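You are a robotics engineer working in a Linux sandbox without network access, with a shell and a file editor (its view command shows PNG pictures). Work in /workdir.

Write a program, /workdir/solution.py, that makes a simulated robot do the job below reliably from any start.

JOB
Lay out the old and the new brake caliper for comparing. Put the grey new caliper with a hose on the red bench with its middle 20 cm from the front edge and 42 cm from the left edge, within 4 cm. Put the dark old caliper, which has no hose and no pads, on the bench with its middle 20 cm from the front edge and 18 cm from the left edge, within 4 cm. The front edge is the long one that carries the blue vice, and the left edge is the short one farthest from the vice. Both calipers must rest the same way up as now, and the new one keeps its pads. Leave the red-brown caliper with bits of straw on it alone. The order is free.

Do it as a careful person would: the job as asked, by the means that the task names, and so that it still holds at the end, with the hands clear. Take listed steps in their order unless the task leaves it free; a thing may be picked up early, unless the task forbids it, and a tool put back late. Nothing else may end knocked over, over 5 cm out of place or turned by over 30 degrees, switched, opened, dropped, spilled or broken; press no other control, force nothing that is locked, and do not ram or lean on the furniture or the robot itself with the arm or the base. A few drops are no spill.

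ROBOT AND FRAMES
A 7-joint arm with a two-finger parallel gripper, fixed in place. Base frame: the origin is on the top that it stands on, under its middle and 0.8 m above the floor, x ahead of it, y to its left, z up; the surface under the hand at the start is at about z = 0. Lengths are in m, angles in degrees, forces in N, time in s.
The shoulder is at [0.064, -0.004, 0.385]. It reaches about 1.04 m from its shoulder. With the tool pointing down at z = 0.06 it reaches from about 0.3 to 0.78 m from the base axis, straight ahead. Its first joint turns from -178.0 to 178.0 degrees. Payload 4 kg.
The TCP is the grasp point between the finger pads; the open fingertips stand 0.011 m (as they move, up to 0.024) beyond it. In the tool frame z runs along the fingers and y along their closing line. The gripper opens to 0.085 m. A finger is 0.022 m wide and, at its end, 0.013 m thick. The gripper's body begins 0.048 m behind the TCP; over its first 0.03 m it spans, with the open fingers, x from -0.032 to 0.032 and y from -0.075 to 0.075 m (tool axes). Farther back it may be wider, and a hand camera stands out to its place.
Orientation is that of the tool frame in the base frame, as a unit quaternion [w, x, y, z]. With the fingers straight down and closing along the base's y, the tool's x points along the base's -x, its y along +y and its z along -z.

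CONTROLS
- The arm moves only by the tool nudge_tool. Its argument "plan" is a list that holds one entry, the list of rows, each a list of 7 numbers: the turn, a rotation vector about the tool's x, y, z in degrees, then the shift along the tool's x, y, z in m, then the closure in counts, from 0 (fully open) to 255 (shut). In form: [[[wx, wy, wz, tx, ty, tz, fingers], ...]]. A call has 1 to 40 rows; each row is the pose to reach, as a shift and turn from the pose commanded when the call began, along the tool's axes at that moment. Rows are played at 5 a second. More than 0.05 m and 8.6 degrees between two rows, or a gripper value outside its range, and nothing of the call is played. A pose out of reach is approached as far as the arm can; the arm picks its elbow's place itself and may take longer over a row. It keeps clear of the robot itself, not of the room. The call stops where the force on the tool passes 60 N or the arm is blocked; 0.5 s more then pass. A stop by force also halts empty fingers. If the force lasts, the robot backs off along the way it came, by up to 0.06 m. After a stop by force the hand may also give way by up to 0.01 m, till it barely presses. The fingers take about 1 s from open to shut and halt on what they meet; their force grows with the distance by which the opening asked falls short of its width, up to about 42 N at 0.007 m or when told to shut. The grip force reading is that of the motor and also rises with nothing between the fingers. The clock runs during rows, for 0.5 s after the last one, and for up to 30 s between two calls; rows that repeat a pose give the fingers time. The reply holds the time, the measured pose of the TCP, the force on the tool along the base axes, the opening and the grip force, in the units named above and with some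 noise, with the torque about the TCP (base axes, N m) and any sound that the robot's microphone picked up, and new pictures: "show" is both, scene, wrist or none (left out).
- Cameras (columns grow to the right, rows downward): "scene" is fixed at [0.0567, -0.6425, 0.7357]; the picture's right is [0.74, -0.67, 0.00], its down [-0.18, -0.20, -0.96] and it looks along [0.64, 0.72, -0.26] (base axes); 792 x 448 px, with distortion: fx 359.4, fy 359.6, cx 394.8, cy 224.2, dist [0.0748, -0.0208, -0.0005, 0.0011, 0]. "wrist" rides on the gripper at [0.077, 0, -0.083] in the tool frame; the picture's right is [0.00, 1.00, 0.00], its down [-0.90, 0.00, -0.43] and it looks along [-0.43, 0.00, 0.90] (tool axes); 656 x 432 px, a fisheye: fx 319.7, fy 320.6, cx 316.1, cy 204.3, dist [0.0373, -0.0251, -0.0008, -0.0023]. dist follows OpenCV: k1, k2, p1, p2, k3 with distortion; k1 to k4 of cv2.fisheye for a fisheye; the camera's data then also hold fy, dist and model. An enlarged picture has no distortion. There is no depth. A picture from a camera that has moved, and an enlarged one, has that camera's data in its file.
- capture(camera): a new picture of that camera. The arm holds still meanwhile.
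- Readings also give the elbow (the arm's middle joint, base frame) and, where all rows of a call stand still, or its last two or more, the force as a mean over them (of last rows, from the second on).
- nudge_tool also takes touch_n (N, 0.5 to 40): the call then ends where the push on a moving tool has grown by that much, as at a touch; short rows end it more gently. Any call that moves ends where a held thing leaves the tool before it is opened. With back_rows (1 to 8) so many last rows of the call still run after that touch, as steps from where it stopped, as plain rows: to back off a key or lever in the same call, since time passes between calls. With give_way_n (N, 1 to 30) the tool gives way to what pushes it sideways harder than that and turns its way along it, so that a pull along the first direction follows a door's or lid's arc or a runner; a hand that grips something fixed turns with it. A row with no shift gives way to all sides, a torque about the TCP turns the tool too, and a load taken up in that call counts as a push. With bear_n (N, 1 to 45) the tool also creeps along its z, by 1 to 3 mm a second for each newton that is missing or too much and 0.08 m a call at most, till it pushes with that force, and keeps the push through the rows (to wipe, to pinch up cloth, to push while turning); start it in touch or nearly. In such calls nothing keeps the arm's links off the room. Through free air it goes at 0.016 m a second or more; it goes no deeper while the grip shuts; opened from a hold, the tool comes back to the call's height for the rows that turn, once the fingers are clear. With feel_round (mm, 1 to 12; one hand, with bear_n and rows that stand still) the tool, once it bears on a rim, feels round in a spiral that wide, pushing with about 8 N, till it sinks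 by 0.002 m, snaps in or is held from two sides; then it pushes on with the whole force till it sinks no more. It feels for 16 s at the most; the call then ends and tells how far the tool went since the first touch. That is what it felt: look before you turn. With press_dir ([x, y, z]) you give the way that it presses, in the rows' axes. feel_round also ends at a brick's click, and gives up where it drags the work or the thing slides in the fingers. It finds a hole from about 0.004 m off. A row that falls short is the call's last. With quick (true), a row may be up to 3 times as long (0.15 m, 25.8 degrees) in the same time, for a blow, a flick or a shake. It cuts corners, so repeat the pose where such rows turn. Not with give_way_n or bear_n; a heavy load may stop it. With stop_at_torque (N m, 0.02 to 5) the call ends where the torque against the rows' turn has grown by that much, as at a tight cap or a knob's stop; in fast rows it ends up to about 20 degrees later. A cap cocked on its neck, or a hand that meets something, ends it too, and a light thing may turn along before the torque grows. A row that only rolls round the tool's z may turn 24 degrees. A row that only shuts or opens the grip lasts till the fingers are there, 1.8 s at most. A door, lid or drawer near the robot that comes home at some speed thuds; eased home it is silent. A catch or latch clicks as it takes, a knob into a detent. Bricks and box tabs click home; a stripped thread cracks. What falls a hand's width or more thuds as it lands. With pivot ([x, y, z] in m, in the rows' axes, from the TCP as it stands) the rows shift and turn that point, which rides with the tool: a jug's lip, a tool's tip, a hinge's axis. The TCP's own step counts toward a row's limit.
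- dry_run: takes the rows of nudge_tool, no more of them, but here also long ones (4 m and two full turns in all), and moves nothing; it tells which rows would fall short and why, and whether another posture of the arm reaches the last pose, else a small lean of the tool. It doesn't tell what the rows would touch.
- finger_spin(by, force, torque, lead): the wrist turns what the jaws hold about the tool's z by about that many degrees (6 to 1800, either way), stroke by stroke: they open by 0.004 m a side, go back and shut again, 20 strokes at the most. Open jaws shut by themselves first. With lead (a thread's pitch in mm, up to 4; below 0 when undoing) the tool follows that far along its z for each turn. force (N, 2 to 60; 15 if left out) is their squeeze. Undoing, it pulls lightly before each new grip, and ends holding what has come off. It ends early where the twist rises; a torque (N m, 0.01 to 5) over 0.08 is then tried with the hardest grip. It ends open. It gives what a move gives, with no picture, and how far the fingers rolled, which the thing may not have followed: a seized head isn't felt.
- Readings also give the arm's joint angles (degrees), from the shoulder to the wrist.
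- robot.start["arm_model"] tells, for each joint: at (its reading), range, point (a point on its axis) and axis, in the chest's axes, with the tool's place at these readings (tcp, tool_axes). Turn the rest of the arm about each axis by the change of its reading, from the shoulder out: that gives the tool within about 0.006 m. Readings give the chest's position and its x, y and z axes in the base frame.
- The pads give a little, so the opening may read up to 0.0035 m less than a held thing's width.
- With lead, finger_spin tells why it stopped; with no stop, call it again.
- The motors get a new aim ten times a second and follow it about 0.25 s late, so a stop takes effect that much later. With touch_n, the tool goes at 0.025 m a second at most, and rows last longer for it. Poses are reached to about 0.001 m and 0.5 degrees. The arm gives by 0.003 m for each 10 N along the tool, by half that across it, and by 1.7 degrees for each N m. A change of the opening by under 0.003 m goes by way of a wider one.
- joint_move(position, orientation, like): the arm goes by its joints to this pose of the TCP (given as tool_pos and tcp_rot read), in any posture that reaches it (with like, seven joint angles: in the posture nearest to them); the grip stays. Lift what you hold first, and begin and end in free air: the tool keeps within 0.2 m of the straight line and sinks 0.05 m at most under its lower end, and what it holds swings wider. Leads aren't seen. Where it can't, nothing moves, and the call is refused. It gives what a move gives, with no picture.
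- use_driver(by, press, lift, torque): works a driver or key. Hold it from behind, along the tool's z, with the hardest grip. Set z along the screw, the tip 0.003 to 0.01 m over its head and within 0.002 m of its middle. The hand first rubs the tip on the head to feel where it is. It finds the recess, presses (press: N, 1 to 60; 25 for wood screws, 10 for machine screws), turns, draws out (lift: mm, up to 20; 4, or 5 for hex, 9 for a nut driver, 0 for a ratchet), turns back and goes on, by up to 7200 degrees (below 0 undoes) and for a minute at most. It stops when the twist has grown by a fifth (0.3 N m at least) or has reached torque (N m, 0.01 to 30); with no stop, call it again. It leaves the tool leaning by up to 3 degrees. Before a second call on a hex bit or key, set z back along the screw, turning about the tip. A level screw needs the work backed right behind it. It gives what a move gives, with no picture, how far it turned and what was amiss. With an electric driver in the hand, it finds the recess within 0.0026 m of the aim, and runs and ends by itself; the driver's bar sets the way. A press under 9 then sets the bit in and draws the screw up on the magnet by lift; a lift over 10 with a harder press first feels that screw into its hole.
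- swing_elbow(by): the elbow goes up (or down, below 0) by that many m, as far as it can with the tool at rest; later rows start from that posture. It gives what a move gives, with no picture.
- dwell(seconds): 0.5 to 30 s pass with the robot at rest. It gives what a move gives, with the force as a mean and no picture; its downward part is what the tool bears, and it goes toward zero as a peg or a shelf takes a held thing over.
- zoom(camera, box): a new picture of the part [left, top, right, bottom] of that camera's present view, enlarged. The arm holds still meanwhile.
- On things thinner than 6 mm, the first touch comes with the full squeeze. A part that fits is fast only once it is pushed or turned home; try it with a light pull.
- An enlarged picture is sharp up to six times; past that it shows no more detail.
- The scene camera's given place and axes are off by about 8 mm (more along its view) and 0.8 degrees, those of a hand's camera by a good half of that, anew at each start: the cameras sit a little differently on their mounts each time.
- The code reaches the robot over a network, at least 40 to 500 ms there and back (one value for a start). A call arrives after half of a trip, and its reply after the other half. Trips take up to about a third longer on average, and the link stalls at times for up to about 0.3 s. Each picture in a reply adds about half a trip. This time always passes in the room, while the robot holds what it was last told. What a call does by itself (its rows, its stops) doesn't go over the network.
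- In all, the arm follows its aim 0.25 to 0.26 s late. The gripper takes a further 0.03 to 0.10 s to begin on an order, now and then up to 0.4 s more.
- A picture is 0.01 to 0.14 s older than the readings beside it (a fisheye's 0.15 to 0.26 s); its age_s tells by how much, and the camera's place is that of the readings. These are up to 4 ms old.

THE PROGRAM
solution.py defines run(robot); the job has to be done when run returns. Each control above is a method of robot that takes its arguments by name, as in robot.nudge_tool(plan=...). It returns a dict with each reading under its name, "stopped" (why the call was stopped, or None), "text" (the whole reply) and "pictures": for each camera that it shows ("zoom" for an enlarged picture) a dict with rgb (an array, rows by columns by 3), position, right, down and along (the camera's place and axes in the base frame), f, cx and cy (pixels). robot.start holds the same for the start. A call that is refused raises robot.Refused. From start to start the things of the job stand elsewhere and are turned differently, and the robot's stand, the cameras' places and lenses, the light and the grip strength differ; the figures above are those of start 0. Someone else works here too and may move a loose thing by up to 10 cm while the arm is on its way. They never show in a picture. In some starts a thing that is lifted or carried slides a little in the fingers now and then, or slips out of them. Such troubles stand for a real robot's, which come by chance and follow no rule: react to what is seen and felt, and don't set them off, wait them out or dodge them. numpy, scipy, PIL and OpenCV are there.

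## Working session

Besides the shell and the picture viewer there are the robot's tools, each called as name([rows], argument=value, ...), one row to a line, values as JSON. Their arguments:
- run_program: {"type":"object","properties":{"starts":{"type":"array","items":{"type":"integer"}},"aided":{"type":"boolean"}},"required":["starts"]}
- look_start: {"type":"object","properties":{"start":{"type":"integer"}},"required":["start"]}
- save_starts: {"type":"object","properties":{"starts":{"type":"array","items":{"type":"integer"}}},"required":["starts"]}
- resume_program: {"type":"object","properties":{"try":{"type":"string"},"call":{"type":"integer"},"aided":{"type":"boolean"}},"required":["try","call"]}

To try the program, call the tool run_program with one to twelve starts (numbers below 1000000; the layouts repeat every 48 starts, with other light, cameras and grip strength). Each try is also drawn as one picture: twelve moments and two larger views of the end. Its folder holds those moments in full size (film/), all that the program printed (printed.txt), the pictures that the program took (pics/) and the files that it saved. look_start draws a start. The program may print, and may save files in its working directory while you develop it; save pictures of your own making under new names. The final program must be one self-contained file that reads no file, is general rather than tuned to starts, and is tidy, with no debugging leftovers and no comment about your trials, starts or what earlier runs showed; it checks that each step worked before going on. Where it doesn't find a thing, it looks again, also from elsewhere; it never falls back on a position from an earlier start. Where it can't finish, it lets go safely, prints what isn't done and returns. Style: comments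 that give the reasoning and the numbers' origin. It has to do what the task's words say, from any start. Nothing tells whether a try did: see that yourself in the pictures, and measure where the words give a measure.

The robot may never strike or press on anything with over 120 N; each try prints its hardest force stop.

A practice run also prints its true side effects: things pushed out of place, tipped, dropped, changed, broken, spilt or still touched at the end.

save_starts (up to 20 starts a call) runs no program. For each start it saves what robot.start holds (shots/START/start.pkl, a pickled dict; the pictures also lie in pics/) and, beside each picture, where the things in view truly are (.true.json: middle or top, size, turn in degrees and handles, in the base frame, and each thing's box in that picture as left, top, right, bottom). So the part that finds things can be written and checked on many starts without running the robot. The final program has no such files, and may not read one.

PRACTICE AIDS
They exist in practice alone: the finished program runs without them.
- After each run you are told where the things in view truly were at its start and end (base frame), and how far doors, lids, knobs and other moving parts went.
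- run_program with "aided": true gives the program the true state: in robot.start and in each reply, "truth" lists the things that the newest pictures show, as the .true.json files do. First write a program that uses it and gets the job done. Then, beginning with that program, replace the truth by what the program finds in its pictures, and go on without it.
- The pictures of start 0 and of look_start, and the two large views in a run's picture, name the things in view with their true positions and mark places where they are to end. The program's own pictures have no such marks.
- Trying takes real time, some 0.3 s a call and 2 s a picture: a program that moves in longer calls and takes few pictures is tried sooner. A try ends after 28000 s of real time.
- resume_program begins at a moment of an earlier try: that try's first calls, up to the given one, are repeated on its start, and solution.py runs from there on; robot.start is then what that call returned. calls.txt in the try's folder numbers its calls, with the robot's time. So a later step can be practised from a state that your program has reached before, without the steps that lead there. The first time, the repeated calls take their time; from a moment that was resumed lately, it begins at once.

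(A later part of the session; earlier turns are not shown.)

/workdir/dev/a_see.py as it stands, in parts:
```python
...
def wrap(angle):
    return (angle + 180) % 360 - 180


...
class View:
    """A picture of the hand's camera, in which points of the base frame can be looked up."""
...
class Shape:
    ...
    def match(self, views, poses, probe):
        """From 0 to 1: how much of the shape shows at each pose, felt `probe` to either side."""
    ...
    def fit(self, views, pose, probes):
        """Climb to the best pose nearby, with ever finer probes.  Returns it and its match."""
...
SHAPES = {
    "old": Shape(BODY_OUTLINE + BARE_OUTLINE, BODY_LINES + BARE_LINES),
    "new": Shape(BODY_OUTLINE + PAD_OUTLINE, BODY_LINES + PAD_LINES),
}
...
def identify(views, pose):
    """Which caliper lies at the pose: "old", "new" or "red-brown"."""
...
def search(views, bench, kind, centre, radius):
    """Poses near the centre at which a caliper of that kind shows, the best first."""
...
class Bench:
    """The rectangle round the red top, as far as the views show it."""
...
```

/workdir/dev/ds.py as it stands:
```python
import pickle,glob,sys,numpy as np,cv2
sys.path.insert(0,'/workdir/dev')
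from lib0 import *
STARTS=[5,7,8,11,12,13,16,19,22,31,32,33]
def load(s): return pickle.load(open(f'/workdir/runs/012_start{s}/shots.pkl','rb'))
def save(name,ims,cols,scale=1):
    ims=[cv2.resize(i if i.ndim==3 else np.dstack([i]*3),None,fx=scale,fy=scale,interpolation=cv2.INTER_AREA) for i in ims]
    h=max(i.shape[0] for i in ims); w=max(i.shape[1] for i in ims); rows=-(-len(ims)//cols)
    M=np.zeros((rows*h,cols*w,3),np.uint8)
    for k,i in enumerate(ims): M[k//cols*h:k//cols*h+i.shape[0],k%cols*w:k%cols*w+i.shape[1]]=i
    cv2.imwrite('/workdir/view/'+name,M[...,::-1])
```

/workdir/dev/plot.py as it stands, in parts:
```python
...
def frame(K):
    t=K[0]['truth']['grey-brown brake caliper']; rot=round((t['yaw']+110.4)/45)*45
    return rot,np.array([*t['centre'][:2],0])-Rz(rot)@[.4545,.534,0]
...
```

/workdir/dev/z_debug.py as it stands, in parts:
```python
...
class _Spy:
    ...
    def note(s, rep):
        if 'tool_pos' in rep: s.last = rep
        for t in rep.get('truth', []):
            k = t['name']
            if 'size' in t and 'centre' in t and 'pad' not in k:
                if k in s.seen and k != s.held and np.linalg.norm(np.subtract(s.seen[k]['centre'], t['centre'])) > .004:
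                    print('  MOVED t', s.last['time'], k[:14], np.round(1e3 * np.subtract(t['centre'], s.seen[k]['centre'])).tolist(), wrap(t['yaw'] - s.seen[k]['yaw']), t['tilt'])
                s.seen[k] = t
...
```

run_program(starts=[33,0,8,12], aided=true)

```text
start 33: the program ran to its end; ended at 423 s after 222 calls; force stops 0; side effects: none; picture: runs/018_start33/film.png
truly, at the start (base frame, m): grey-brown brake caliper middle [0.628, 0.056, 0.036], turned -155.0 degrees; old dirty brake caliper middle [0.482, 0.24, 0.036], turned 51.0 degrees; red charger clamp middle [0.704, -0.064, 0.235], turned -20.0 degrees; red clamp lever middle [0.701, -0.063, 0.208], turned to 5.7 degrees (shut 0.0, open 24.0); brake hose middle [0.703, -0.03, 0.095], turned to -0.0 degrees (shut 0.0, open 50.0); brake hose middle [0.692, -0.022, 0.088], turned to 0.1 degrees (shut 0.0, open 50.0); brake hose middle [0.716, -0.036, 0.1], turned to 0.1 degrees (shut 0.0, open 50.0); brake hose middle [0.68, -0.015, 0.08], turned to -0.0 degrees (shut 0.0, open 50.0); brake hose middle [0.668, -0.012, 0.071], turned to 0.1 degrees (shut 0.0, open 50.0); car battery middle [0.403, -0.283, 0.096], turned -135.0 degrees; hose fitting middle [0.656, -0.011, 0.061], turned to 0.0 degrees (shut 0.0, open 10.0); black clamp lever middle [0.529, -0.064, 0.012], turned to -0.0 degrees (shut 0.0, open 24.0); brake hose middle [0.764, -0.041, 0.109], turned to -0.0 degrees (shut 0.0, open 50.0); black charger clamp middle [0.526, -0.036, 0.012], turned 11.0 degrees; red clamp lead middle [0.476, -0.074, -0.009]; clean new inner brake pad middle [0.62, 0.074, 0.041], turned -155.0 degrees
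truly, at the end (base frame, m): grey-brown brake caliper middle [0.203, 0.198, 0.036], turned -66.0 degrees; red workbench top top [-0.014, -0.269, 0.0], turned -135.0 degrees; old dirty brake caliper middle [0.368, 0.366, 0.036], turned 121.0 degrees; brake hose middle [0.3, 0.333, 0.111], turned to -0.0 degrees (shut 0.0, open 50.0); brake hose middle [0.295, 0.286, 0.101], turned to 0.5 degrees (shut 0.0, open 50.0); brake hose middle [0.289, 0.273, 0.095], turned to -0.2 degrees (shut 0.0, open 50.0); brake hose middle [0.281, 0.261, 0.088], turned to 0.5 degrees (shut 0.0, open 50.0); brake hose middle [0.274, 0.249, 0.08], turned to -0.1 degrees (shut 0.0, open 50.0); brake hose middle [0.271, 0.238, 0.071], turned to 0.6 degrees (shut 0.0, open 50.0); hose fitting middle [0.27, 0.226, 0.061], turned to 0.0 degrees (shut 0.0, open 10.0); grey-brown brake caliper bleed screw middle [0.258, 0.248, 0.039], turned to 0.0 degrees (shut 0.0, open 90.0); old dirty brake caliper bleed screw middle [0.295, 0.349, 0.039], turned to 0.0 degrees (shut 0.0, open 90.0); grey-brown brake caliper left sleeve middle [0.205, 0.253, 0.035], slid to -0.0 (shut 0.0, open 0.058); clean new inner brake pad middle [0.185, 0.19, 0.041], turned -66.0 degrees; old dirty brake caliper piston middle [0.368, 0.366, 0.037], slid to 0.0084 (shut 0.0, open 0.016); grey-brown brake caliper right sleeve middle [0.246, 0.164, 0.035], slid to -0.0 (shut 0.0, open 0.058)
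truly, parts that move: red clamp lever turns from 0 (shut) to 24 (open) degrees: 5.7 at the start, 5.7 to 5.7 on the way, 5.7 at the end; brake hose turns from 0 (shut) to 50 (open) degrees: -0 at the start, -0 to -0 on the way, -0 at the end; brake hose turns from 0 (shut) to 50 (open) degrees: 0.1 at the start, 0.1 to 0.1 on the way, 0.1 at the end; brake hose turns from 0 (shut) to 50 (open) degrees: 0.1 at the start, 0.1 to 0.2 on the way, 0.2 at the end; brake hose turns from 0 (shut) to 50 (open) degrees: -0 at the start, -0.1 to -0 on the way, -0.1 at the end; brake hose turns from 0 (shut) to 50 (open) degrees: 0.1 at the start, 0.1 to 0.3 on the way, 0.3 at the end; hose fitting turns from 0 (shut) to 10 (open) degrees: 0 at the start, 0 to 0 on the way, 0 at the end; black clamp lever turns from 0 (shut) to 24 (open) degrees: -0 at the start, -0 to -0 on the way, -0 at the end
per guide  [74.0, 110.0, 0.0] 15.0 0
  MOVED t 196.7 caliper guide  [-74.0, -110.0, 0.0] -15.0 0
  MOVED t 196.7 caliper guide  [74.0, 110.0, 0.0] 15.0 0
  MOVED t 196.7 caliper guide  [-74.0, -110.0, 0.0] -15.0 0
  MOVED t 201.5 caliper guide  [74.0, 110.0, 0.0] 15.0 0
  MOVED t 201.5 caliper guide  [-74.0, -110.0, 0.0] -15.0 0
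  MOVED t 203.2 caliper guide  [74.0, 110.0, 0.0] 15.0 0
  MOVED t 203.2 caliper guide  [-74.0, -110.0, 0.0] -15.0 0
  MOVED t 203.2 caliper guide  [74.0, 110.0, 0.0] 15.0 0
  MOVED t 203.2 caliper guide  [-74.0, -110.0, 0.0] -15.0 0
  MOVED t 205.6 caliper guide  [74.0, 110.0, 0.0] 15.0 0
  MOVED t 205.6 caliper guide  [-74.0, -110.0, 0.0] -15.0 0
  MOVED t 205.6 caliper guide  [74.0, 110.0, 0.0] 15.0 0
  MOVED t 205.6 caliper guide  [-74.0, -110.0, 0.0] -15.0 0
  MOVED t 210.4 caliper guide  [74.0, 110.0, 0.0] 15.0 0
  MOVED t 210.4 caliper guide  [-74.0, -110.0, 0.0] -15.0 0
  MOVED t 212.2 caliper guide  [74.0, 110.0, 0.0] 15.0 0
  MOVED t 212.2 caliper guide  [-74.0, -110.0, 0.0] -15.0 0
  MOVED t 212.2 caliper guide  [74.0, 110.0, 0.0] 15.0 0
  MOVED t 212.2 caliper guide  [-74.0, -110.0, 0.0] -15.0 0
  MOVED t 214.0 caliper guide  [74.0, 110.0, 0.0] 15.0 0
  MOVED t 214.0 caliper guide  [-74.0, -110.0, 0.0] -15.0 0
  MOVED t 214.0 caliper guide  [74.0, 110.0, 0.0] 15.0 0
  MOVED t 214.0 caliper guide  [-74.0, -110.0, 0.0] -15.0 0
  MOVED t 218.8 caliper guide  [74.0, 110.0, 0.0] 15.0 0
  MOVED t 218.8 caliper guide  [-74.0, -110.0, 0.0] -15.0 0
  MOVED t 220.6 caliper guide  [74.0, 110.0, 0.0] 15.0 0
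  MOVED t 220.6 caliper guide  [-74.0, -110.0, 0.0] -15.0 0
  MOVED t 220.6 caliper guide  [74.0, 110.0, 0.0] 15.0 0
  MOVED t 220.6 caliper guide  [-74.0, -110.0, 0.0] -15.0 0
  MOVED t 223.2 caliper guide  [74.0, 110.0, 0.0] 15.0 0
t 275.6 old located err [-0.0, 1.0, 0]
  side 90 n 38 turn [0.0, 28.0, 75.0, 75.0, 75.0] 3s
   hold z 0.0653 w 0.0617 F [-2.0, -3.0, 15.0] lag [1.0, -0.0, 8.0] j [7.0, 101.0, -62.0]
   slid z 0.0671 w 0.0614 F [4.0, -8.0, 18.0] lag [5.0, -4.0, 8.0] j [-6.0, 106.0, -28.0]
t 348.4 new located err [-1.0, 1.0, -1]
  side 90 n 79 turn [0.0, 0.0, 26.0, 52.0, 90.0] 3s
   hold z 0.0655 w 0.0616 F [-8.0, -1.0, 16.0] lag [-1.0, -0.0, 9.0] j [-1.0, 76.0, 111.0]
   slid z 0.0662 w 0.0611 F [12.0, -3.0, 19.0] lag [4.0, -2.0, 8.0] j [4.0, 141.0, 123.0]
The old caliper lies upright 2 mm from its place.
The new caliper lies upright 8 mm from its place.
t 421.5 max j3 82.5 true ends [[0.054, 0.334], [0.051, 0.569]]

start 0: the program ran to its end; ended at 347 s after 155 calls; force stops 0; side effects: none; picture: runs/018_start0/film.png
truly, at the start (base frame, m): grey-brown brake caliper middle [0.699, 0.056, 0.036], turned -155.0 degrees; old dirty brake caliper middle [0.492, 0.306, 0.036], turned 94.0 degrees; old dirty brake caliper bleed screw middle [0.42, 0.323, 0.039], turned to 0.0 degrees (shut 0.0, open 90.0); old dirty brake caliper right sleeve middle [0.464, 0.353, 0.035], slid to 0.0 (shut 0.0, open 0.058); old dirty brake caliper piston middle [0.493, 0.306, 0.037], slid to 0.0084 (shut 0.0, open 0.016); old dirty brake caliper left sleeve middle [0.471, 0.255, 0.035], slid to 0.0 (shut 0.0, open 0.058)
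truly, at the end (base frame, m): grey-brown brake caliper middle [0.272, 0.196, 0.036], turned -111.0 degrees; red workbench top top [0.057, -0.269, 0.0], turned -135.0 degrees; old dirty brake caliper middle [0.44, 0.365, 0.036], turned 138.0 degrees; brake hose middle [0.437, 0.222, 0.111], turned to -0.0 degrees (shut 0.0, open 50.0); brake hose middle [0.4, 0.192, 0.101], turned to 0.5 degrees (shut 0.0, open 50.0); brake hose middle [0.386, 0.187, 0.095], turned to -0.2 degrees (shut 0.0, open 50.0); brake hose middle [0.372, 0.185, 0.088], turned to 0.5 degrees (shut 0.0, open 50.0); brake hose middle [0.359, 0.181, 0.08], turned to -0.0 degrees (shut 0.0, open 50.0); brake hose middle [0.349, 0.176, 0.071], turned to 0.6 degrees (shut 0.0, open 50.0); hose fitting middle [0.339, 0.168, 0.061], turned to 0.0 degrees (shut 0.0, open 10.0); old dirty brake caliper bleed screw middle [0.376, 0.326, 0.039], turned to 0.0 degrees (shut 0.0, open 90.0); grey-brown brake caliper left sleeve middle [0.313, 0.233, 0.035], slid to -0.0 (shut 0.0, open 0.058); grey-brown brake caliper bleed screw middle [0.347, 0.192, 0.039], turned to 0.0 degrees (shut 0.0, open 90.0); clean new inner brake pad middle [0.255, 0.203, 0.041], turned -111.0 degrees; old dirty brake caliper piston middle [0.44, 0.365, 0.037], slid to 0.0084 (shut 0.0, open 0.016); clean new outer brake pad middle [0.21, 0.22, 0.041], turned -111.0 degrees
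truly, parts that move: old dirty brake caliper bleed screw turns from 0 (shut) to 90 (open) degrees: 0 at the start, 0 to 0 on the way, 0 at the end; old dirty brake caliper right sleeve slides from 0 (shut) to 58 (open) mm: 0 at the start, 0 to 0 on the way, -0 at the end; old dirty brake caliper piston slides from 0 (shut) to 16 (open) mm: 8.4 at the start, 8.4 to 8.4 on the way, 8.4 at the end; old dirty brake caliper left sleeve slides from 0 (shut) to 58 (open) mm: 0 at the start, 0 to 0 on the way, -0 at the end; red clamp lever turns from 0 (shut) to 24 (open) degrees: 5.7 at the start, 5.7 to 5.7 on the way, 5.7 at the end; spray button slides from 0 (shut) to 3 (open) mm: -0 at the start, -0 to -0 on the way, -0 at the end; brake hose turns from 0 (shut) to 50 (open) degrees: -0 at the start, -0 to -0 on the way, -0 at the end; brake hose turns from 0 (shut) to 50 (open) degrees: 0.1 at the start, 0.1 to 0.1 on the way, 0.1 at the end
t 36.4 rot -45 views 7 goals [[0.051, 0.57], [0.051, 0.33]] mount [-1.0, 3.0, -9.0]
t 48.7 old located err [2.0, 1.0, 0]
  side 90 n 22 turn [0.0, 7.0, 33.0, 45.0, 45.0] 3s
   hold z 0.0659 w 0.0613 F [-2.0, 2.0, 14.0] lag [1.0, 2.0, 9.0] j [2.0, 95.0, -31.0]
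   slid z 0.0687 w 0.0587 F [5.0, -14.0, 20.0] lag [6.0, -8.0, 10.0] j [-7.0, 96.0, -7.0]
  MOVED t 132.9 caliper guide  [74.0, 110.0, 0.0] 15.0 0
  MOVED t 160.6 caliper guide  [-74.0, -110.0, 0.0] -15.0 0
  MOVED t 180.8 caliper guide  [74.0, 110.0, 0.0] 15.0 0
  MOVED t 180.8 caliper guide  [-74.0, -110.0, 0.0] -15.0 0
  MOVED t 180.8 caliper guide  [74.0, 110.0, 0.0] 15.0 0
  MOVED t 185.9 caliper guide  [-74.0, -110.0, 0.0] -15.0 0
  MOVED t 185.9 caliper guide  [74.0, 110.0, 0.0] 15.0 0
  MOVED t 187.6 caliper guide  [-74.0, -110.0, 0.0] -15.0 0
  MOVED t 187.6 caliper guide  [74.0, 110.0, 0.0] 15.0 0
  MOVED t 187.6 caliper guide  [-74.0, -110.0, 0.0] -15.0 0
  MOVED t 187.6 caliper guide  [74.0, 110.0, 0.0] 15.0 0
  MOVED t 191.4 caliper guide  [-74.0, -110.0, 0.0] -15.0 0
  MOVED t 191.4 caliper guide  [74.0, 110.0, 0.0] 15.0 0
  MOVED t 191.4 caliper guide  [-74.0, -110.0, 0.0] -15.0 0
  MOVED t 196.5 caliper guide  [74.0, 110.0, 0.0] 15.0 0
  MOVED t 196.5 caliper guide  [-74.0, -110.0, 0.0] -15.0 0
  MOVED t 198.2 caliper guide  [74.0, 110.0, 0.0] 15.0 0
  MOVED t 198.2 caliper guide  [-74.0, -110.0, 0.0] -15.0 0
  MOVED t 198.2 caliper guide  [74.0, 110.0, 0.0] 15.0 0
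  MOVED t 198.2 caliper guide  [-74.0, -110.0, 0.0] -15.0 0
  MOVED t 202.2 caliper guide  [74.0, 110.0, 0.0] 15.0 0
t 261.7 new located err [0.0, -0.0, -1]
  side 90 n 73 turn [0.0, 0.0, 15.0, 22.0, 45.0] 4s
   hold z 0.0656 w 0.0616 F [-8.0, -1.0, 14.0] lag [1.0, -1.0, 10.0] j [-36.0, 55.0, 93.0]
   slid z 0.0674 w 0.0603 F [11.0, -4.0, 20.0] lag [9.0, -2.0, 9.0] j [-8.0, 135.0, 39.0]
The old caliper lies upright 1 mm from its place.
The new caliper lies upright 1 mm from its place.
t 344.8 max j3 69.6 true ends [[0.054, 0.331], [0.053, 0.569]]

start 8: the program ran to its end; ended at 213 s after 87 calls; force stops 0; side effects: none; picture: runs/018_start8/film.png
truly, at the start (base frame, m): grey-brown brake caliper middle [0.021, -0.663, 0.036], turned 115.0 degrees; red workbench top top [-0.304, -0.021, 0.0], turned 135.0 degrees; old dirty brake caliper middle [0.265, -0.514, 0.036], turned -174.0 degrees; red charger clamp middle [-0.1, -0.739, 0.235], turned -110.0 degrees; red clamp lever middle [-0.099, -0.736, 0.208], turned to 5.7 degrees (shut 0.0, open 24.0); black charger clamp middle [-0.071, -0.561, 0.012], turned -79.0 degrees; spray button middle [0.164, -0.717, 0.214], slid to -0.0 (shut 0.0, open 0.003); black clamp lever middle [-0.1, -0.565, 0.012], turned to -0.0 degrees (shut 0.0, open 24.0); hose fitting middle [-0.046, -0.691, 0.061], turned to 0.0 degrees (shut 0.0, open 10.0); brake hose middle [-0.047, -0.703, 0.071], turned to 0.1 degrees (shut 0.0, open 50.0); clean new inner brake pad middle [0.038, -0.655, 0.041], turned 115.0 degrees; brake hose middle [-0.051, -0.715, 0.08], turned to -0.0 degrees (shut 0.0, open 50.0); clean new outer brake pad middle [0.081, -0.636, 0.041], turned 115.0 degrees; brake hose middle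 [-0.057, -0.727, 0.088], turned to 0.1 degrees (shut 0.0, open 50.0); brake hose middle [-0.065, -0.739, 0.095], turned to -0.0 degrees (shut 0.0, open 50.0); red clamp lead middle [-0.11, -0.511, -0.009]
truly, at the end (base frame, m): grey-brown brake caliper middle [0.167, -0.232, 0.036], turned 159.0 degrees; red workbench top top [-0.304, -0.021, 0.0], turned 135.0 degrees; old dirty brake caliper middle [0.34, -0.403, 0.036], turned -174.0 degrees; brake hose middle [0.192, -0.397, 0.111], turned to -0.0 degrees (shut 0.0, open 50.0); brake hose middle [0.162, -0.36, 0.101], turned to 0.5 degrees (shut 0.0, open 50.0); brake hose middle [0.158, -0.346, 0.095], turned to -0.2 degrees (shut 0.0, open 50.0); brake hose middle [0.155, -0.332, 0.088], turned to 0.5 degrees (shut 0.0, open 50.0); brake hose middle [0.152, -0.319, 0.08], turned to -0.2 degrees (shut 0.0, open 50.0); brake hose middle [0.146, -0.308, 0.071], turned to 0.6 degrees (shut 0.0, open 50.0); hose fitting middle [0.139, -0.299, 0.061], turned to 0.0 degrees (shut 0.0, open 10.0); grey-brown brake caliper left sleeve middle [0.203, -0.273, 0.035], slid to -0.0 (shut 0.0, open 0.058); grey-brown brake caliper bleed screw middle [0.162, -0.307, 0.039], turned to 0.0 degrees (shut 0.0, open 90.0); clean new inner brake pad middle [0.174, -0.214, 0.041], turned 159.0 degrees; old dirty brake caliper piston middle [0.34, -0.403, 0.037], slid to 0.0084 (shut 0.0, open 0.016); clean new outer brake pad middle [0.191, -0.17, 0.041], turned 159.0 degrees; grey-brown brake caliper right sleeve middle [0.112, -0.238, 0.035], slid to -0.0 (shut 0.0, open 0.058)
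truly, parts that move: red clamp lever turns from 0 (shut) to 24 (open) degrees: 5.7 at the start, 5.7 to 5.7 on the way, 5.7 at the end; spray button slides from 0 (shut) to 3 (open) mm: -0 at the start, -0 to -0 on the way, -0 at the end; black clamp lever turns from 0 (shut) to 24 (open) degrees: -0 at the start, -0 to -0 on the way, -0 at the end; hose fitting turns from 0 (shut) to 10 (open) degrees: 0 at the start, 0 to 0 on the way, 0 at the end; brake hose turns from 0 (shut) to 50 (open) degrees: 0.1 at the start, 0.1 to 0.3 on the way, 0.3 at the end; brake hose turns from 0 (shut) to 50 (open) degrees: -0 at the start, -0 to -0 on the way, -0 at the end; brake hose turns from 0 (shut) to 50 (open) degrees: 0.1 at the start, 0.1 to 0.1 on the way, 0.1 at the end; brake hose turns from 0 (shut) to 50 (open) degrees: -0 at the start, -0 to -0 on the way, -0 at the end
t 34.0 rot 225 views 7 goals [[0.041, 0.57], [0.042, 0.33]] mount [-6.0, 4.0, 3.0]
t 52.2 old located err [0.0, -1.0, 0]
  side 90 n 26 turn [-0.0, -15.0, -15.0, -10.0, -0.0] 4s
   hold z 0.0659 w 0.0614 F [-3.0, 5.0, 14.0] lag [-2.0, -2.0, 8.0] j [-44.0, 74.0, 132.0]
   slid z 0.0671 w 0.0605 F [-9.0, -8.0, 17.0] lag [-6.0, -11.0, 9.0] j [-41.0, 91.0, 111.0]
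t 126.5 new located err [-2.0, -1.0, -1]
  side 90 n 74 turn [0.0, 0.0, 12.0, 37.0, 45.0] 4s
   hold z 0.0658 w 0.0611 F [-0.0, 10.0, 16.0] lag [-1.0, -0.0, 8.0] j [-33.0, 44.0, 106.0]
   slid z 0.0662 w 0.0614 F [-7.0, -15.0, 19.0] lag [-3.0, -10.0, 6.0] j [16.0, 140.0, 70.0]
The old caliper lies upright 7 mm from its place.
The new caliper lies upright 4 mm from its place.
t 210.8 max j3 61.2 true ends [[0.046, 0.332], [0.045, 0.576]]

start 12: the program ran to its end; ended at 196 s after 88 calls; force stops 0; side effects: none; picture: runs/018_start12/film.png
truly, at the start (base frame, m): grey-brown brake caliper middle [0.663, 0.021, 0.036], turned -155.0 degrees; red workbench top top [0.021, -0.304, 0.0], turned -135.0 degrees; old dirty brake caliper middle [0.51, 0.267, 0.036], turned -138.0 degrees; old dirty brake caliper piston middle [0.51, 0.268, 0.037], slid to 0.0084 (shut 0.0, open 0.016); spray button middle [0.717, 0.164, 0.214], slid to -0.0 (shut 0.0, open 0.003); old dirty brake caliper bleed screw middle [0.541, 0.199, 0.039], turned to 0.0 degrees (shut 0.0, open 90.0); brake cleaner can middle [0.717, 0.164, 0.103], turned 155.0 degrees; clean new outer brake pad middle [0.636, 0.082, 0.041], turned -155.0 degrees; clean new inner brake pad middle [0.655, 0.038, 0.041], turned -155.0 degrees; grey-brown brake caliper right sleeve middle [0.629, -0.022, 0.035], slid to 0.0 (shut 0.0, open 0.058); hose fitting middle [0.691, -0.046, 0.061], turned to 0.0 degrees (shut 0.0, open 10.0); grassy new outer brake pad middle [0.786, 0.123, 0.041], turned -146.0 degrees; black charger clamp middle [0.561, -0.071, 0.012], turned 11.0 degrees; brake hose middle [0.703, -0.047, 0.071], turned to 0.1 degrees (shut 0.0, open 50.0); red charger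 clamp middle [0.74, -0.099, 0.235], turned -20.0 degrees; brake hose middle [0.715, -0.05, 0.08], turned to -0.0 degrees (shut 0.0, open 50.0)
truly, at the end (base frame, m): grey-brown brake caliper middle [0.236, 0.162, 0.036], turned -80.0 degrees; red workbench top top [0.021, -0.304, 0.0], turned -135.0 degrees; old dirty brake caliper middle [0.405, 0.331, 0.036], turned -154.0 degrees; brake hose middle [0.364, 0.268, 0.111], turned to -0.0 degrees (shut 0.0, open 50.0); brake hose middle [0.348, 0.223, 0.101], turned to 0.5 degrees (shut 0.0, open 50.0); brake hose middle [0.338, 0.213, 0.095], turned to -0.2 degrees (shut 0.0, open 50.0); brake hose middle [0.328, 0.203, 0.088], turned to 0.5 degrees (shut 0.0, open 50.0); brake hose middle [0.318, 0.194, 0.08], turned to -0.1 degrees (shut 0.0, open 50.0); brake hose middle [0.312, 0.183, 0.071], turned to 0.7 degrees (shut 0.0, open 50.0); hose fitting middle [0.308, 0.172, 0.061], turned to 0.0 degrees (shut 0.0, open 10.0); grey-brown brake caliper bleed screw middle [0.302, 0.196, 0.039], turned to 0.0 degrees (shut 0.0, open 90.0); grey-brown brake caliper left sleeve middle [0.253, 0.215, 0.035], slid to -0.0 (shut 0.0, open 0.058); old dirty brake caliper bleed screw middle [0.417, 0.258, 0.039], turned to 0.0 degrees (shut 0.0, open 90.0); clean new inner brake pad middle [0.217, 0.159, 0.041], turned -80.0 degrees; old dirty brake caliper piston middle [0.405, 0.332, 0.037], slid to 0.0084 (shut 0.0, open 0.016); grey-brown brake caliper right sleeve middle [0.269, 0.118, 0.035], slid to -0.0 (shut 0.0, open 0.058)
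truly, parts that move: old dirty brake caliper piston slides from 0 (shut) to 16 (open) mm: 8.4 at the start, 8.4 to 8.4 on the way, 8.4 at the end; spray button slides from 0 (shut) to 3 (open) mm: -0 at the start, -0 to -0 on the way, -0 at the end; old dirty brake caliper bleed screw turns from 0 (shut) to 90 (open) degrees: 0 at the start, 0 to 0 on the way, 0 at the end; grey-brown brake caliper right sleeve slides from 0 (shut) to 58 (open) mm: 0 at the start, 0 to 0 on the way, -0 at the end; hose fitting turns from 0 (shut) to 10 (open) degrees: 0 at the start, 0 to 0 on the way, 0 at the end; brake hose turns from 0 (shut) to 50 (open) degrees: 0.1 at the start, 0.1 to 0.3 on the way, 0.3 at the end; brake hose turns from 0 (shut) to 50 (open) degrees: -0 at the start, -0 to -0 on the way, -0 at the end; red clamp lever turns from 0 (shut) to 24 (open) degrees: 5.7 at the start, 5.7 to 5.7 on the way, 5.7 at the end
t 33.9 rot -45 views 7 goals [[0.048, 0.57], [0.049, 0.33]] mount [4.0, -0.0, 0.0]
t 45.1 old located err [0.0, 0.0, 0]
  side 90 n 21 turn [0.0, -0.0, -10.0, -15.0, -15.0] 4s
   hold z 0.0656 w 0.0616 F [-5.0, -2.0, 17.0] lag [-0.0, -0.0, 8.0] j [-37.0, 88.0, 69.0]
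   slid z 0.069 w 0.0588 F [8.0, -6.0, 20.0] lag [8.0, -1.0, 9.0] j [-28.0, 102.0, 37.0]
t 113.5 new located err [0.0, -1.0, -1]
  side 90 n 77 turn [0.0, 0.0, 16.0, 42.0, 75.0] 4s
   hold z 0.0657 w 0.0612 F [-7.0, 1.0, 15.0] lag [-1.0, -2.0, 8.0] j [-41.0, 66.0, 89.0]
   slid z 0.0686 w 0.059 F [15.0, -8.0, 19.0] lag [7.0, -6.0, 7.0] j [-36.0, 141.0, 49.0]
The old caliper lies upright 3 mm from its place.
The new caliper lies upright 4 mm from its place.
t 194.5 max j3 77.9 true ends [[0.053, 0.332], [0.053, 0.571]]
```

```bash
cd /workdir && sed -i "s/if 'size' in t and 'centre' in t and 'pad' not in k:/if 'size' in t and 'centre' in t and 'pad' not in k and 'guide' not in k:/" dev/z_debug.py && grep -v MOVED runs/018_start33/printed.txt | head -5; cat > dev/t18.py <<'E'
import sys; sys.path.insert(0,'dev')
from plot import *
N={'new':'grey-brown brake caliper','old':'old dirty brake caliper'}
for d in sys.argv[1:]:
    K=pickle.load(open(f'runs/{d}/keep.pkl','rb')); rot,o=frame(K); k=K[0]
    V=[View(*v,k['mount']) for v in k['views']]; b=Bench(V)
    loc=lambda p:[*np.round((np.r_[p[:2],0]-o)@Rz(rot),2)[:2].tolist(),round(float(wrap(p[2]-rot)))]
    for kind in N:
        t=k['truth'][N[kind]]; p=np.array([*t['centre'][:2],t['yaw']])
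        f,sc=SHAPES[kind].fit(V,p,(.006,.003))
        print(d,kind,'true',loc(p),'score %.2f'%sc,identify(V,f),'found',[loc(q) for q in search(V,b,kind,(0,0),.85)],'per view',[round(float(SHAPES[kind].match([v],p[None],.003)[0]),2) for v in V])
E
python3 dev/t18.py 018_start33 018_start0 018_start8 018_start12 017_start33 017_start5; python3 - <<'E'
import pickle,numpy as np
for d in ('runs/018_start12',):
    for held,t,p,q,F,T,w,j,seen in pickle.load(open('/workdir/'+d+'/log.pkl','rb')):
        if t<60 or 85<t<135: print(t,'r %.2f b %.0f z %.2f'%(np.hypot(p[0]-.06,p[1]),np.degrees(np.arctan2(p[1],p[0]-.06)),p[2]),np.round(j).astype(int).tolist())
E
```

```text
t 31.6 rot -45 views 7 goals [[0.048, 0.568], [0.047, 0.328]] mount [-0.0, -2.0, 0.0]
t 275.6 old located err [-0.0, 1.0, 0]
  side 90 n 38 turn [0.0, 28.0, 75.0, 75.0, 75.0] 3s
   hold z 0.0653 w 0.0617 F [-2.0, -3.0, 15.0] lag [1.0, -0.0, 8.0] j [7.0, 101.0, -62.0]
   slid z 0.0671 w 0.0614 F [4.0, -8.0, 18.0] lag [5.0, -4.0, 8.0] j [-6.0, 106.0, -28.0]
018_start33 new true [0.45, 0.53, -110] score 0.71 new found [[0.45, 0.53, -111]] per view [0.72, 0.77, 0.0, 0.8, 0.0, 0.24, 0.0]
018_start33 old true [0.22, 0.56, 96] score 0.52 old found [[0.46, 0.53, -111], [0.43, 0.54, 72], [0.46, 0.54, -171], [0.44, 0.56, -19]] per view [0.37, 0.28, 0.24, 0.03, 0.0, 0.32, 0.1]
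018_start0 new true [0.45, 0.53, -110] score 0.55 old found [[0.12, 0.57, 29]] per view [0.0, 0.09, 0.0, 0.02, 0.0, 0.42, 0.0]
018_start0 old true [0.13, 0.56, 139] score 0.90 old found [[0.13, 0.57, 139], [0.45, 0.53, -110], [0.16, 0.56, -135], [0.41, 0.54, 76], [0.15, 0.58, -42], [0.12, 0.59, 51], [0.5, 0.38, -88], [0.48, 0.39, -1]] per view [0.88, 0.81, 0.13, 0.9, 0.0, 0.88, 0.82]
018_start8 new true [0.45, 0.53, -110] score 0.78 new found [[0.46, 0.53, -110], [0.43, 0.54, 70]] per view [0.58, 0.72, 0.0, 0.77, 0.0, 0.12, 0.0]
018_start8 old true [0.18, 0.6, -39] score 0.76 old found [[0.18, 0.6, -39], [0.43, 0.54, 71], [0.16, 0.58, 147], [0.15, 0.6, 50], [0.48, -0.13, 10], [0.18, 0.57, -131], [0.44, 0.56, -18]] per view [0.35, 0.62, 0.02, 0.53, 0.0, 0.82, 0.77]
018_start12 new true [0.45, 0.53, -110] score 0.73 new found [[0.45, 0.53, -111], [0.42, 0.54, 73]] per view [0.67, 0.76, 0.0, 0.78, 0.0, 0.5, 0.0]
018_start12 old true [0.17, 0.6, -93] score 0.86 old found [[0.17, 0.6, -93], [0.16, 0.58, -179], [0.14, 0.6, 95], [0.16, 0.62, -4], [0.44, 0.56, -30], [0.43, 0.56, 120]] per view [0.83, 0.71, 0.9, 0.84, 0.0, 0.68, 0.75]
017_start33 new true [0.45, 0.53, -110] score 0.72 new found [[0.45, 0.54, -110], [0.43, 0.54, 71]] per view [0.72, 0.77, 0.0, 0.81, 0.0, 0.35, 0.0]
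017_start33 old true [0.22, 0.56, 96] score 0.55 old found [[0.46, 0.53, -111], [0.43, 0.54, 73], [0.44, 0.56, -19], [0.46, 0.54, -170], [0.43, 0.52, 166], [0.24, 0.54, -167]] per view [0.37, 0.29, 0.25, 0.03, 0.0, 0.34, 0.11]
017_start5 new true [0.45, 0.53, -110] score 0.72 new found [[0.45, 0.54, -111], [0.2, 0.59, 47]] per view [0.7, 0.78, 0.03, 0.75, 0.0, 0.51, 0.0]
017_start5 old true [0.19, 0.59, 168] score 0.84 old found [[0.19, 0.59, 168], [0.2, 0.62, -14], [0.43, 0.54, 72], [0.17, 0.61, 81], [0.22, 0.6, -105], [0.45, 0.56, -29]] per view [0.8, 0.19, 0.81, 0.59, 0.0, 0.55, 0.48]
1.6 r 0.48 b 29 z 0.44 [10, 26, -31, 70, 13, 87, 141]
3.4 r 0.39 b 29 z 0.44 [6, 13, -30, 87, 7, 81, 128]
7.1 r 0.39 b 29 z 0.44 [15, 12, -17, 87, 3, 82, 42]
11.2 r 0.39 b 29 z 0.44 [24, 11, -6, 88, 1, 81, -46]
15.1 r 0.39 b 29 z 0.44 [32, 11, 5, 88, -1, 81, -134]
20.4 r 0.43 b -1 z 0.44 [0, 35, -7, 56, 10, 112, 15]
21.9 r 0.44 b -6 z 0.44 [0, 35, -9, 58, 20, 111, 33]
27.1 r 0.36 b 45 z 0.34 [11, 16, -42, 106, 12, 63, 77]
32.2 r 0.36 b 45 z 0.34 [32, 12, -15, 107, 4, 62, -64]
33.9 r 0.36 b 45 z 0.34 [36, 12, -11, 107, 3, 62, -92]
38.5 r 0.52 b 31 z 0.33 [28, 33, -3, 76, 2, 72, -91]
43.5 r 0.52 b 31 z 0.33 [10, 38, -39, 76, 24, 75, 42]
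45.1 r 0.52 b 31 z 0.33 [6, 40, -46, 76, 28, 76, 68]
51.2 r 0.52 b 31 z 0.33 [5, 41, -50, 75, 31, 78, 78]
86.3 r 0.36 b 44 z 0.34 [0, 20, -57, 106, 19, 64, 70]
91.3 r 0.36 b 44 z 0.34 [24, 13, -24, 107, 6, 61, -66]
92.9 r 0.36 b 44 z 0.34 [28, 12, -19, 107, 5, 62, -95]
106.8 r 0.60 b 2 z 0.33 [1, 45, -3, 54, 2, 82, -91]
111.8 r 0.60 b 2 z 0.33 [-12, 48, -36, 54, 26, 84, 45]
113.5 r 0.60 b 2 z 0.33 [-14, 49, -42, 54, 30, 85, 73]
117.0 r 0.40 b 13 z 0.33 [-25, 25, -53, 100, 22, 66, 68]
122.0 r 0.40 b 13 z 0.33 [-2, 18, -19, 101, 6, 62, -60]
123.8 r 0.40 b 13 z 0.33 [4, 17, -11, 101, 4, 62, -93]
132.6 r 0.56 b 5 z 0.33 [-15, 43, -42, 67, 28, 80, 47]
134.7 r 0.60 b 2 z 0.33 [-16, 52, -50, 53, 37, 88, 93]
```

```bash
cd /workdir && python3 - <<'E'
import sys; sys.path.insert(0,'dev')
from plot import *
K=pickle.load(open('runs/018_start33/keep.pkl','rb')); rot,o=frame(K)
for n,t in K[-1]['truth'].items():
    if 'size' in t and 'centre' in t and t['centre'][2]+max(t['size'])/2>.15: print(n,np.round((np.array(t['centre'])-o)@Rz(rot),2),t['size'],wrap(t['yaw']-rot))
for d in ('runs/018_start33','runs/018_start12'):
    for held,t,p,q,F,T,w,j,seen in pickle.load(open('/workdir/'+d+'/log.pkl','rb'))[-8:]:
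        print(t,'r %.2f b %.0f z %.2f'%(np.hypot(p[0]-.06,p[1]),np.degrees(np.arctan2(p[1],p[0]-.06)),p[2]),np.round(j).astype(int).tolist())
E
```

```text
red charger clamp [0.59 0.5  0.24] [0.162, 0.024, 0.044] 25.0
car battery [0.54 0.14 0.1 ] [0.21, 0.175, 0.192] -90.0
brake cleaner can [0.39 0.67 0.1 ] [0.066, 0.066, 0.206] -160.0
lid [ 0.6  -0.23  0.22] [0.04, 0.04, 0.022] -82.0
brake fluid bottle [ 0.6  -0.23  0.11] [0.117, 0.058, 0.223] -82.0
measuring jug [ 0.56 -0.37  0.07] [0.173, 0.12, 0.145] -20.0
wire brush [ 0.26 -0.56  0.02] [0.266, 0.03, 0.04] -86.0
407.1 r 0.27 b 51 z 0.07 [55, 44, 4, 141, 30, -5, 123]
408.1 r 0.27 b 51 z 0.07 [55, 44, 4, 141, 30, -5, 123]
409.5 r 0.27 b 51 z 0.07 [53, 43, 3, 141, 31, -4, 123]
410.5 r 0.26 b 51 z 0.10 [48, 36, -3, 141, 32, 4, 122]
412.3 r 0.30 b 55 z 0.27 [34, 12, -25, 124, 7, 46, 142]
414.9 r 0.36 b 52 z 0.34 [40, 12, -15, 107, 3, 62, 87]
419.7 r 0.36 b 52 z 0.34 [58, 11, 7, 108, -2, 61, -53]
421.5 r 0.36 b 52 z 0.34 [61, 11, 11, 108, -2, 61, -87]
179.2 r 0.26 b 40 z 0.07 [14, 51, -36, 141, 100, 29, 49]
180.3 r 0.26 b 39 z 0.07 [14, 51, -36, 140, 100, 28, 50]
181.8 r 0.26 b 39 z 0.07 [13, 51, -36, 140, 99, 28, 51]
182.9 r 0.26 b 39 z 0.10 [12, 44, -38, 141, 85, 25, 64]
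185.1 r 0.30 b 43 z 0.27 [-14, 31, -78, 123, 37, 56, 104]
187.6 r 0.36 b 44 z 0.34 [-3, 22, -63, 106, 22, 65, 67]
192.6 r 0.36 b 44 z 0.34 [20, 13, -28, 107, 7, 62, -61]
194.5 r 0.36 b 44 z 0.34 [26, 12, -22, 107, 6, 62, -96]
```

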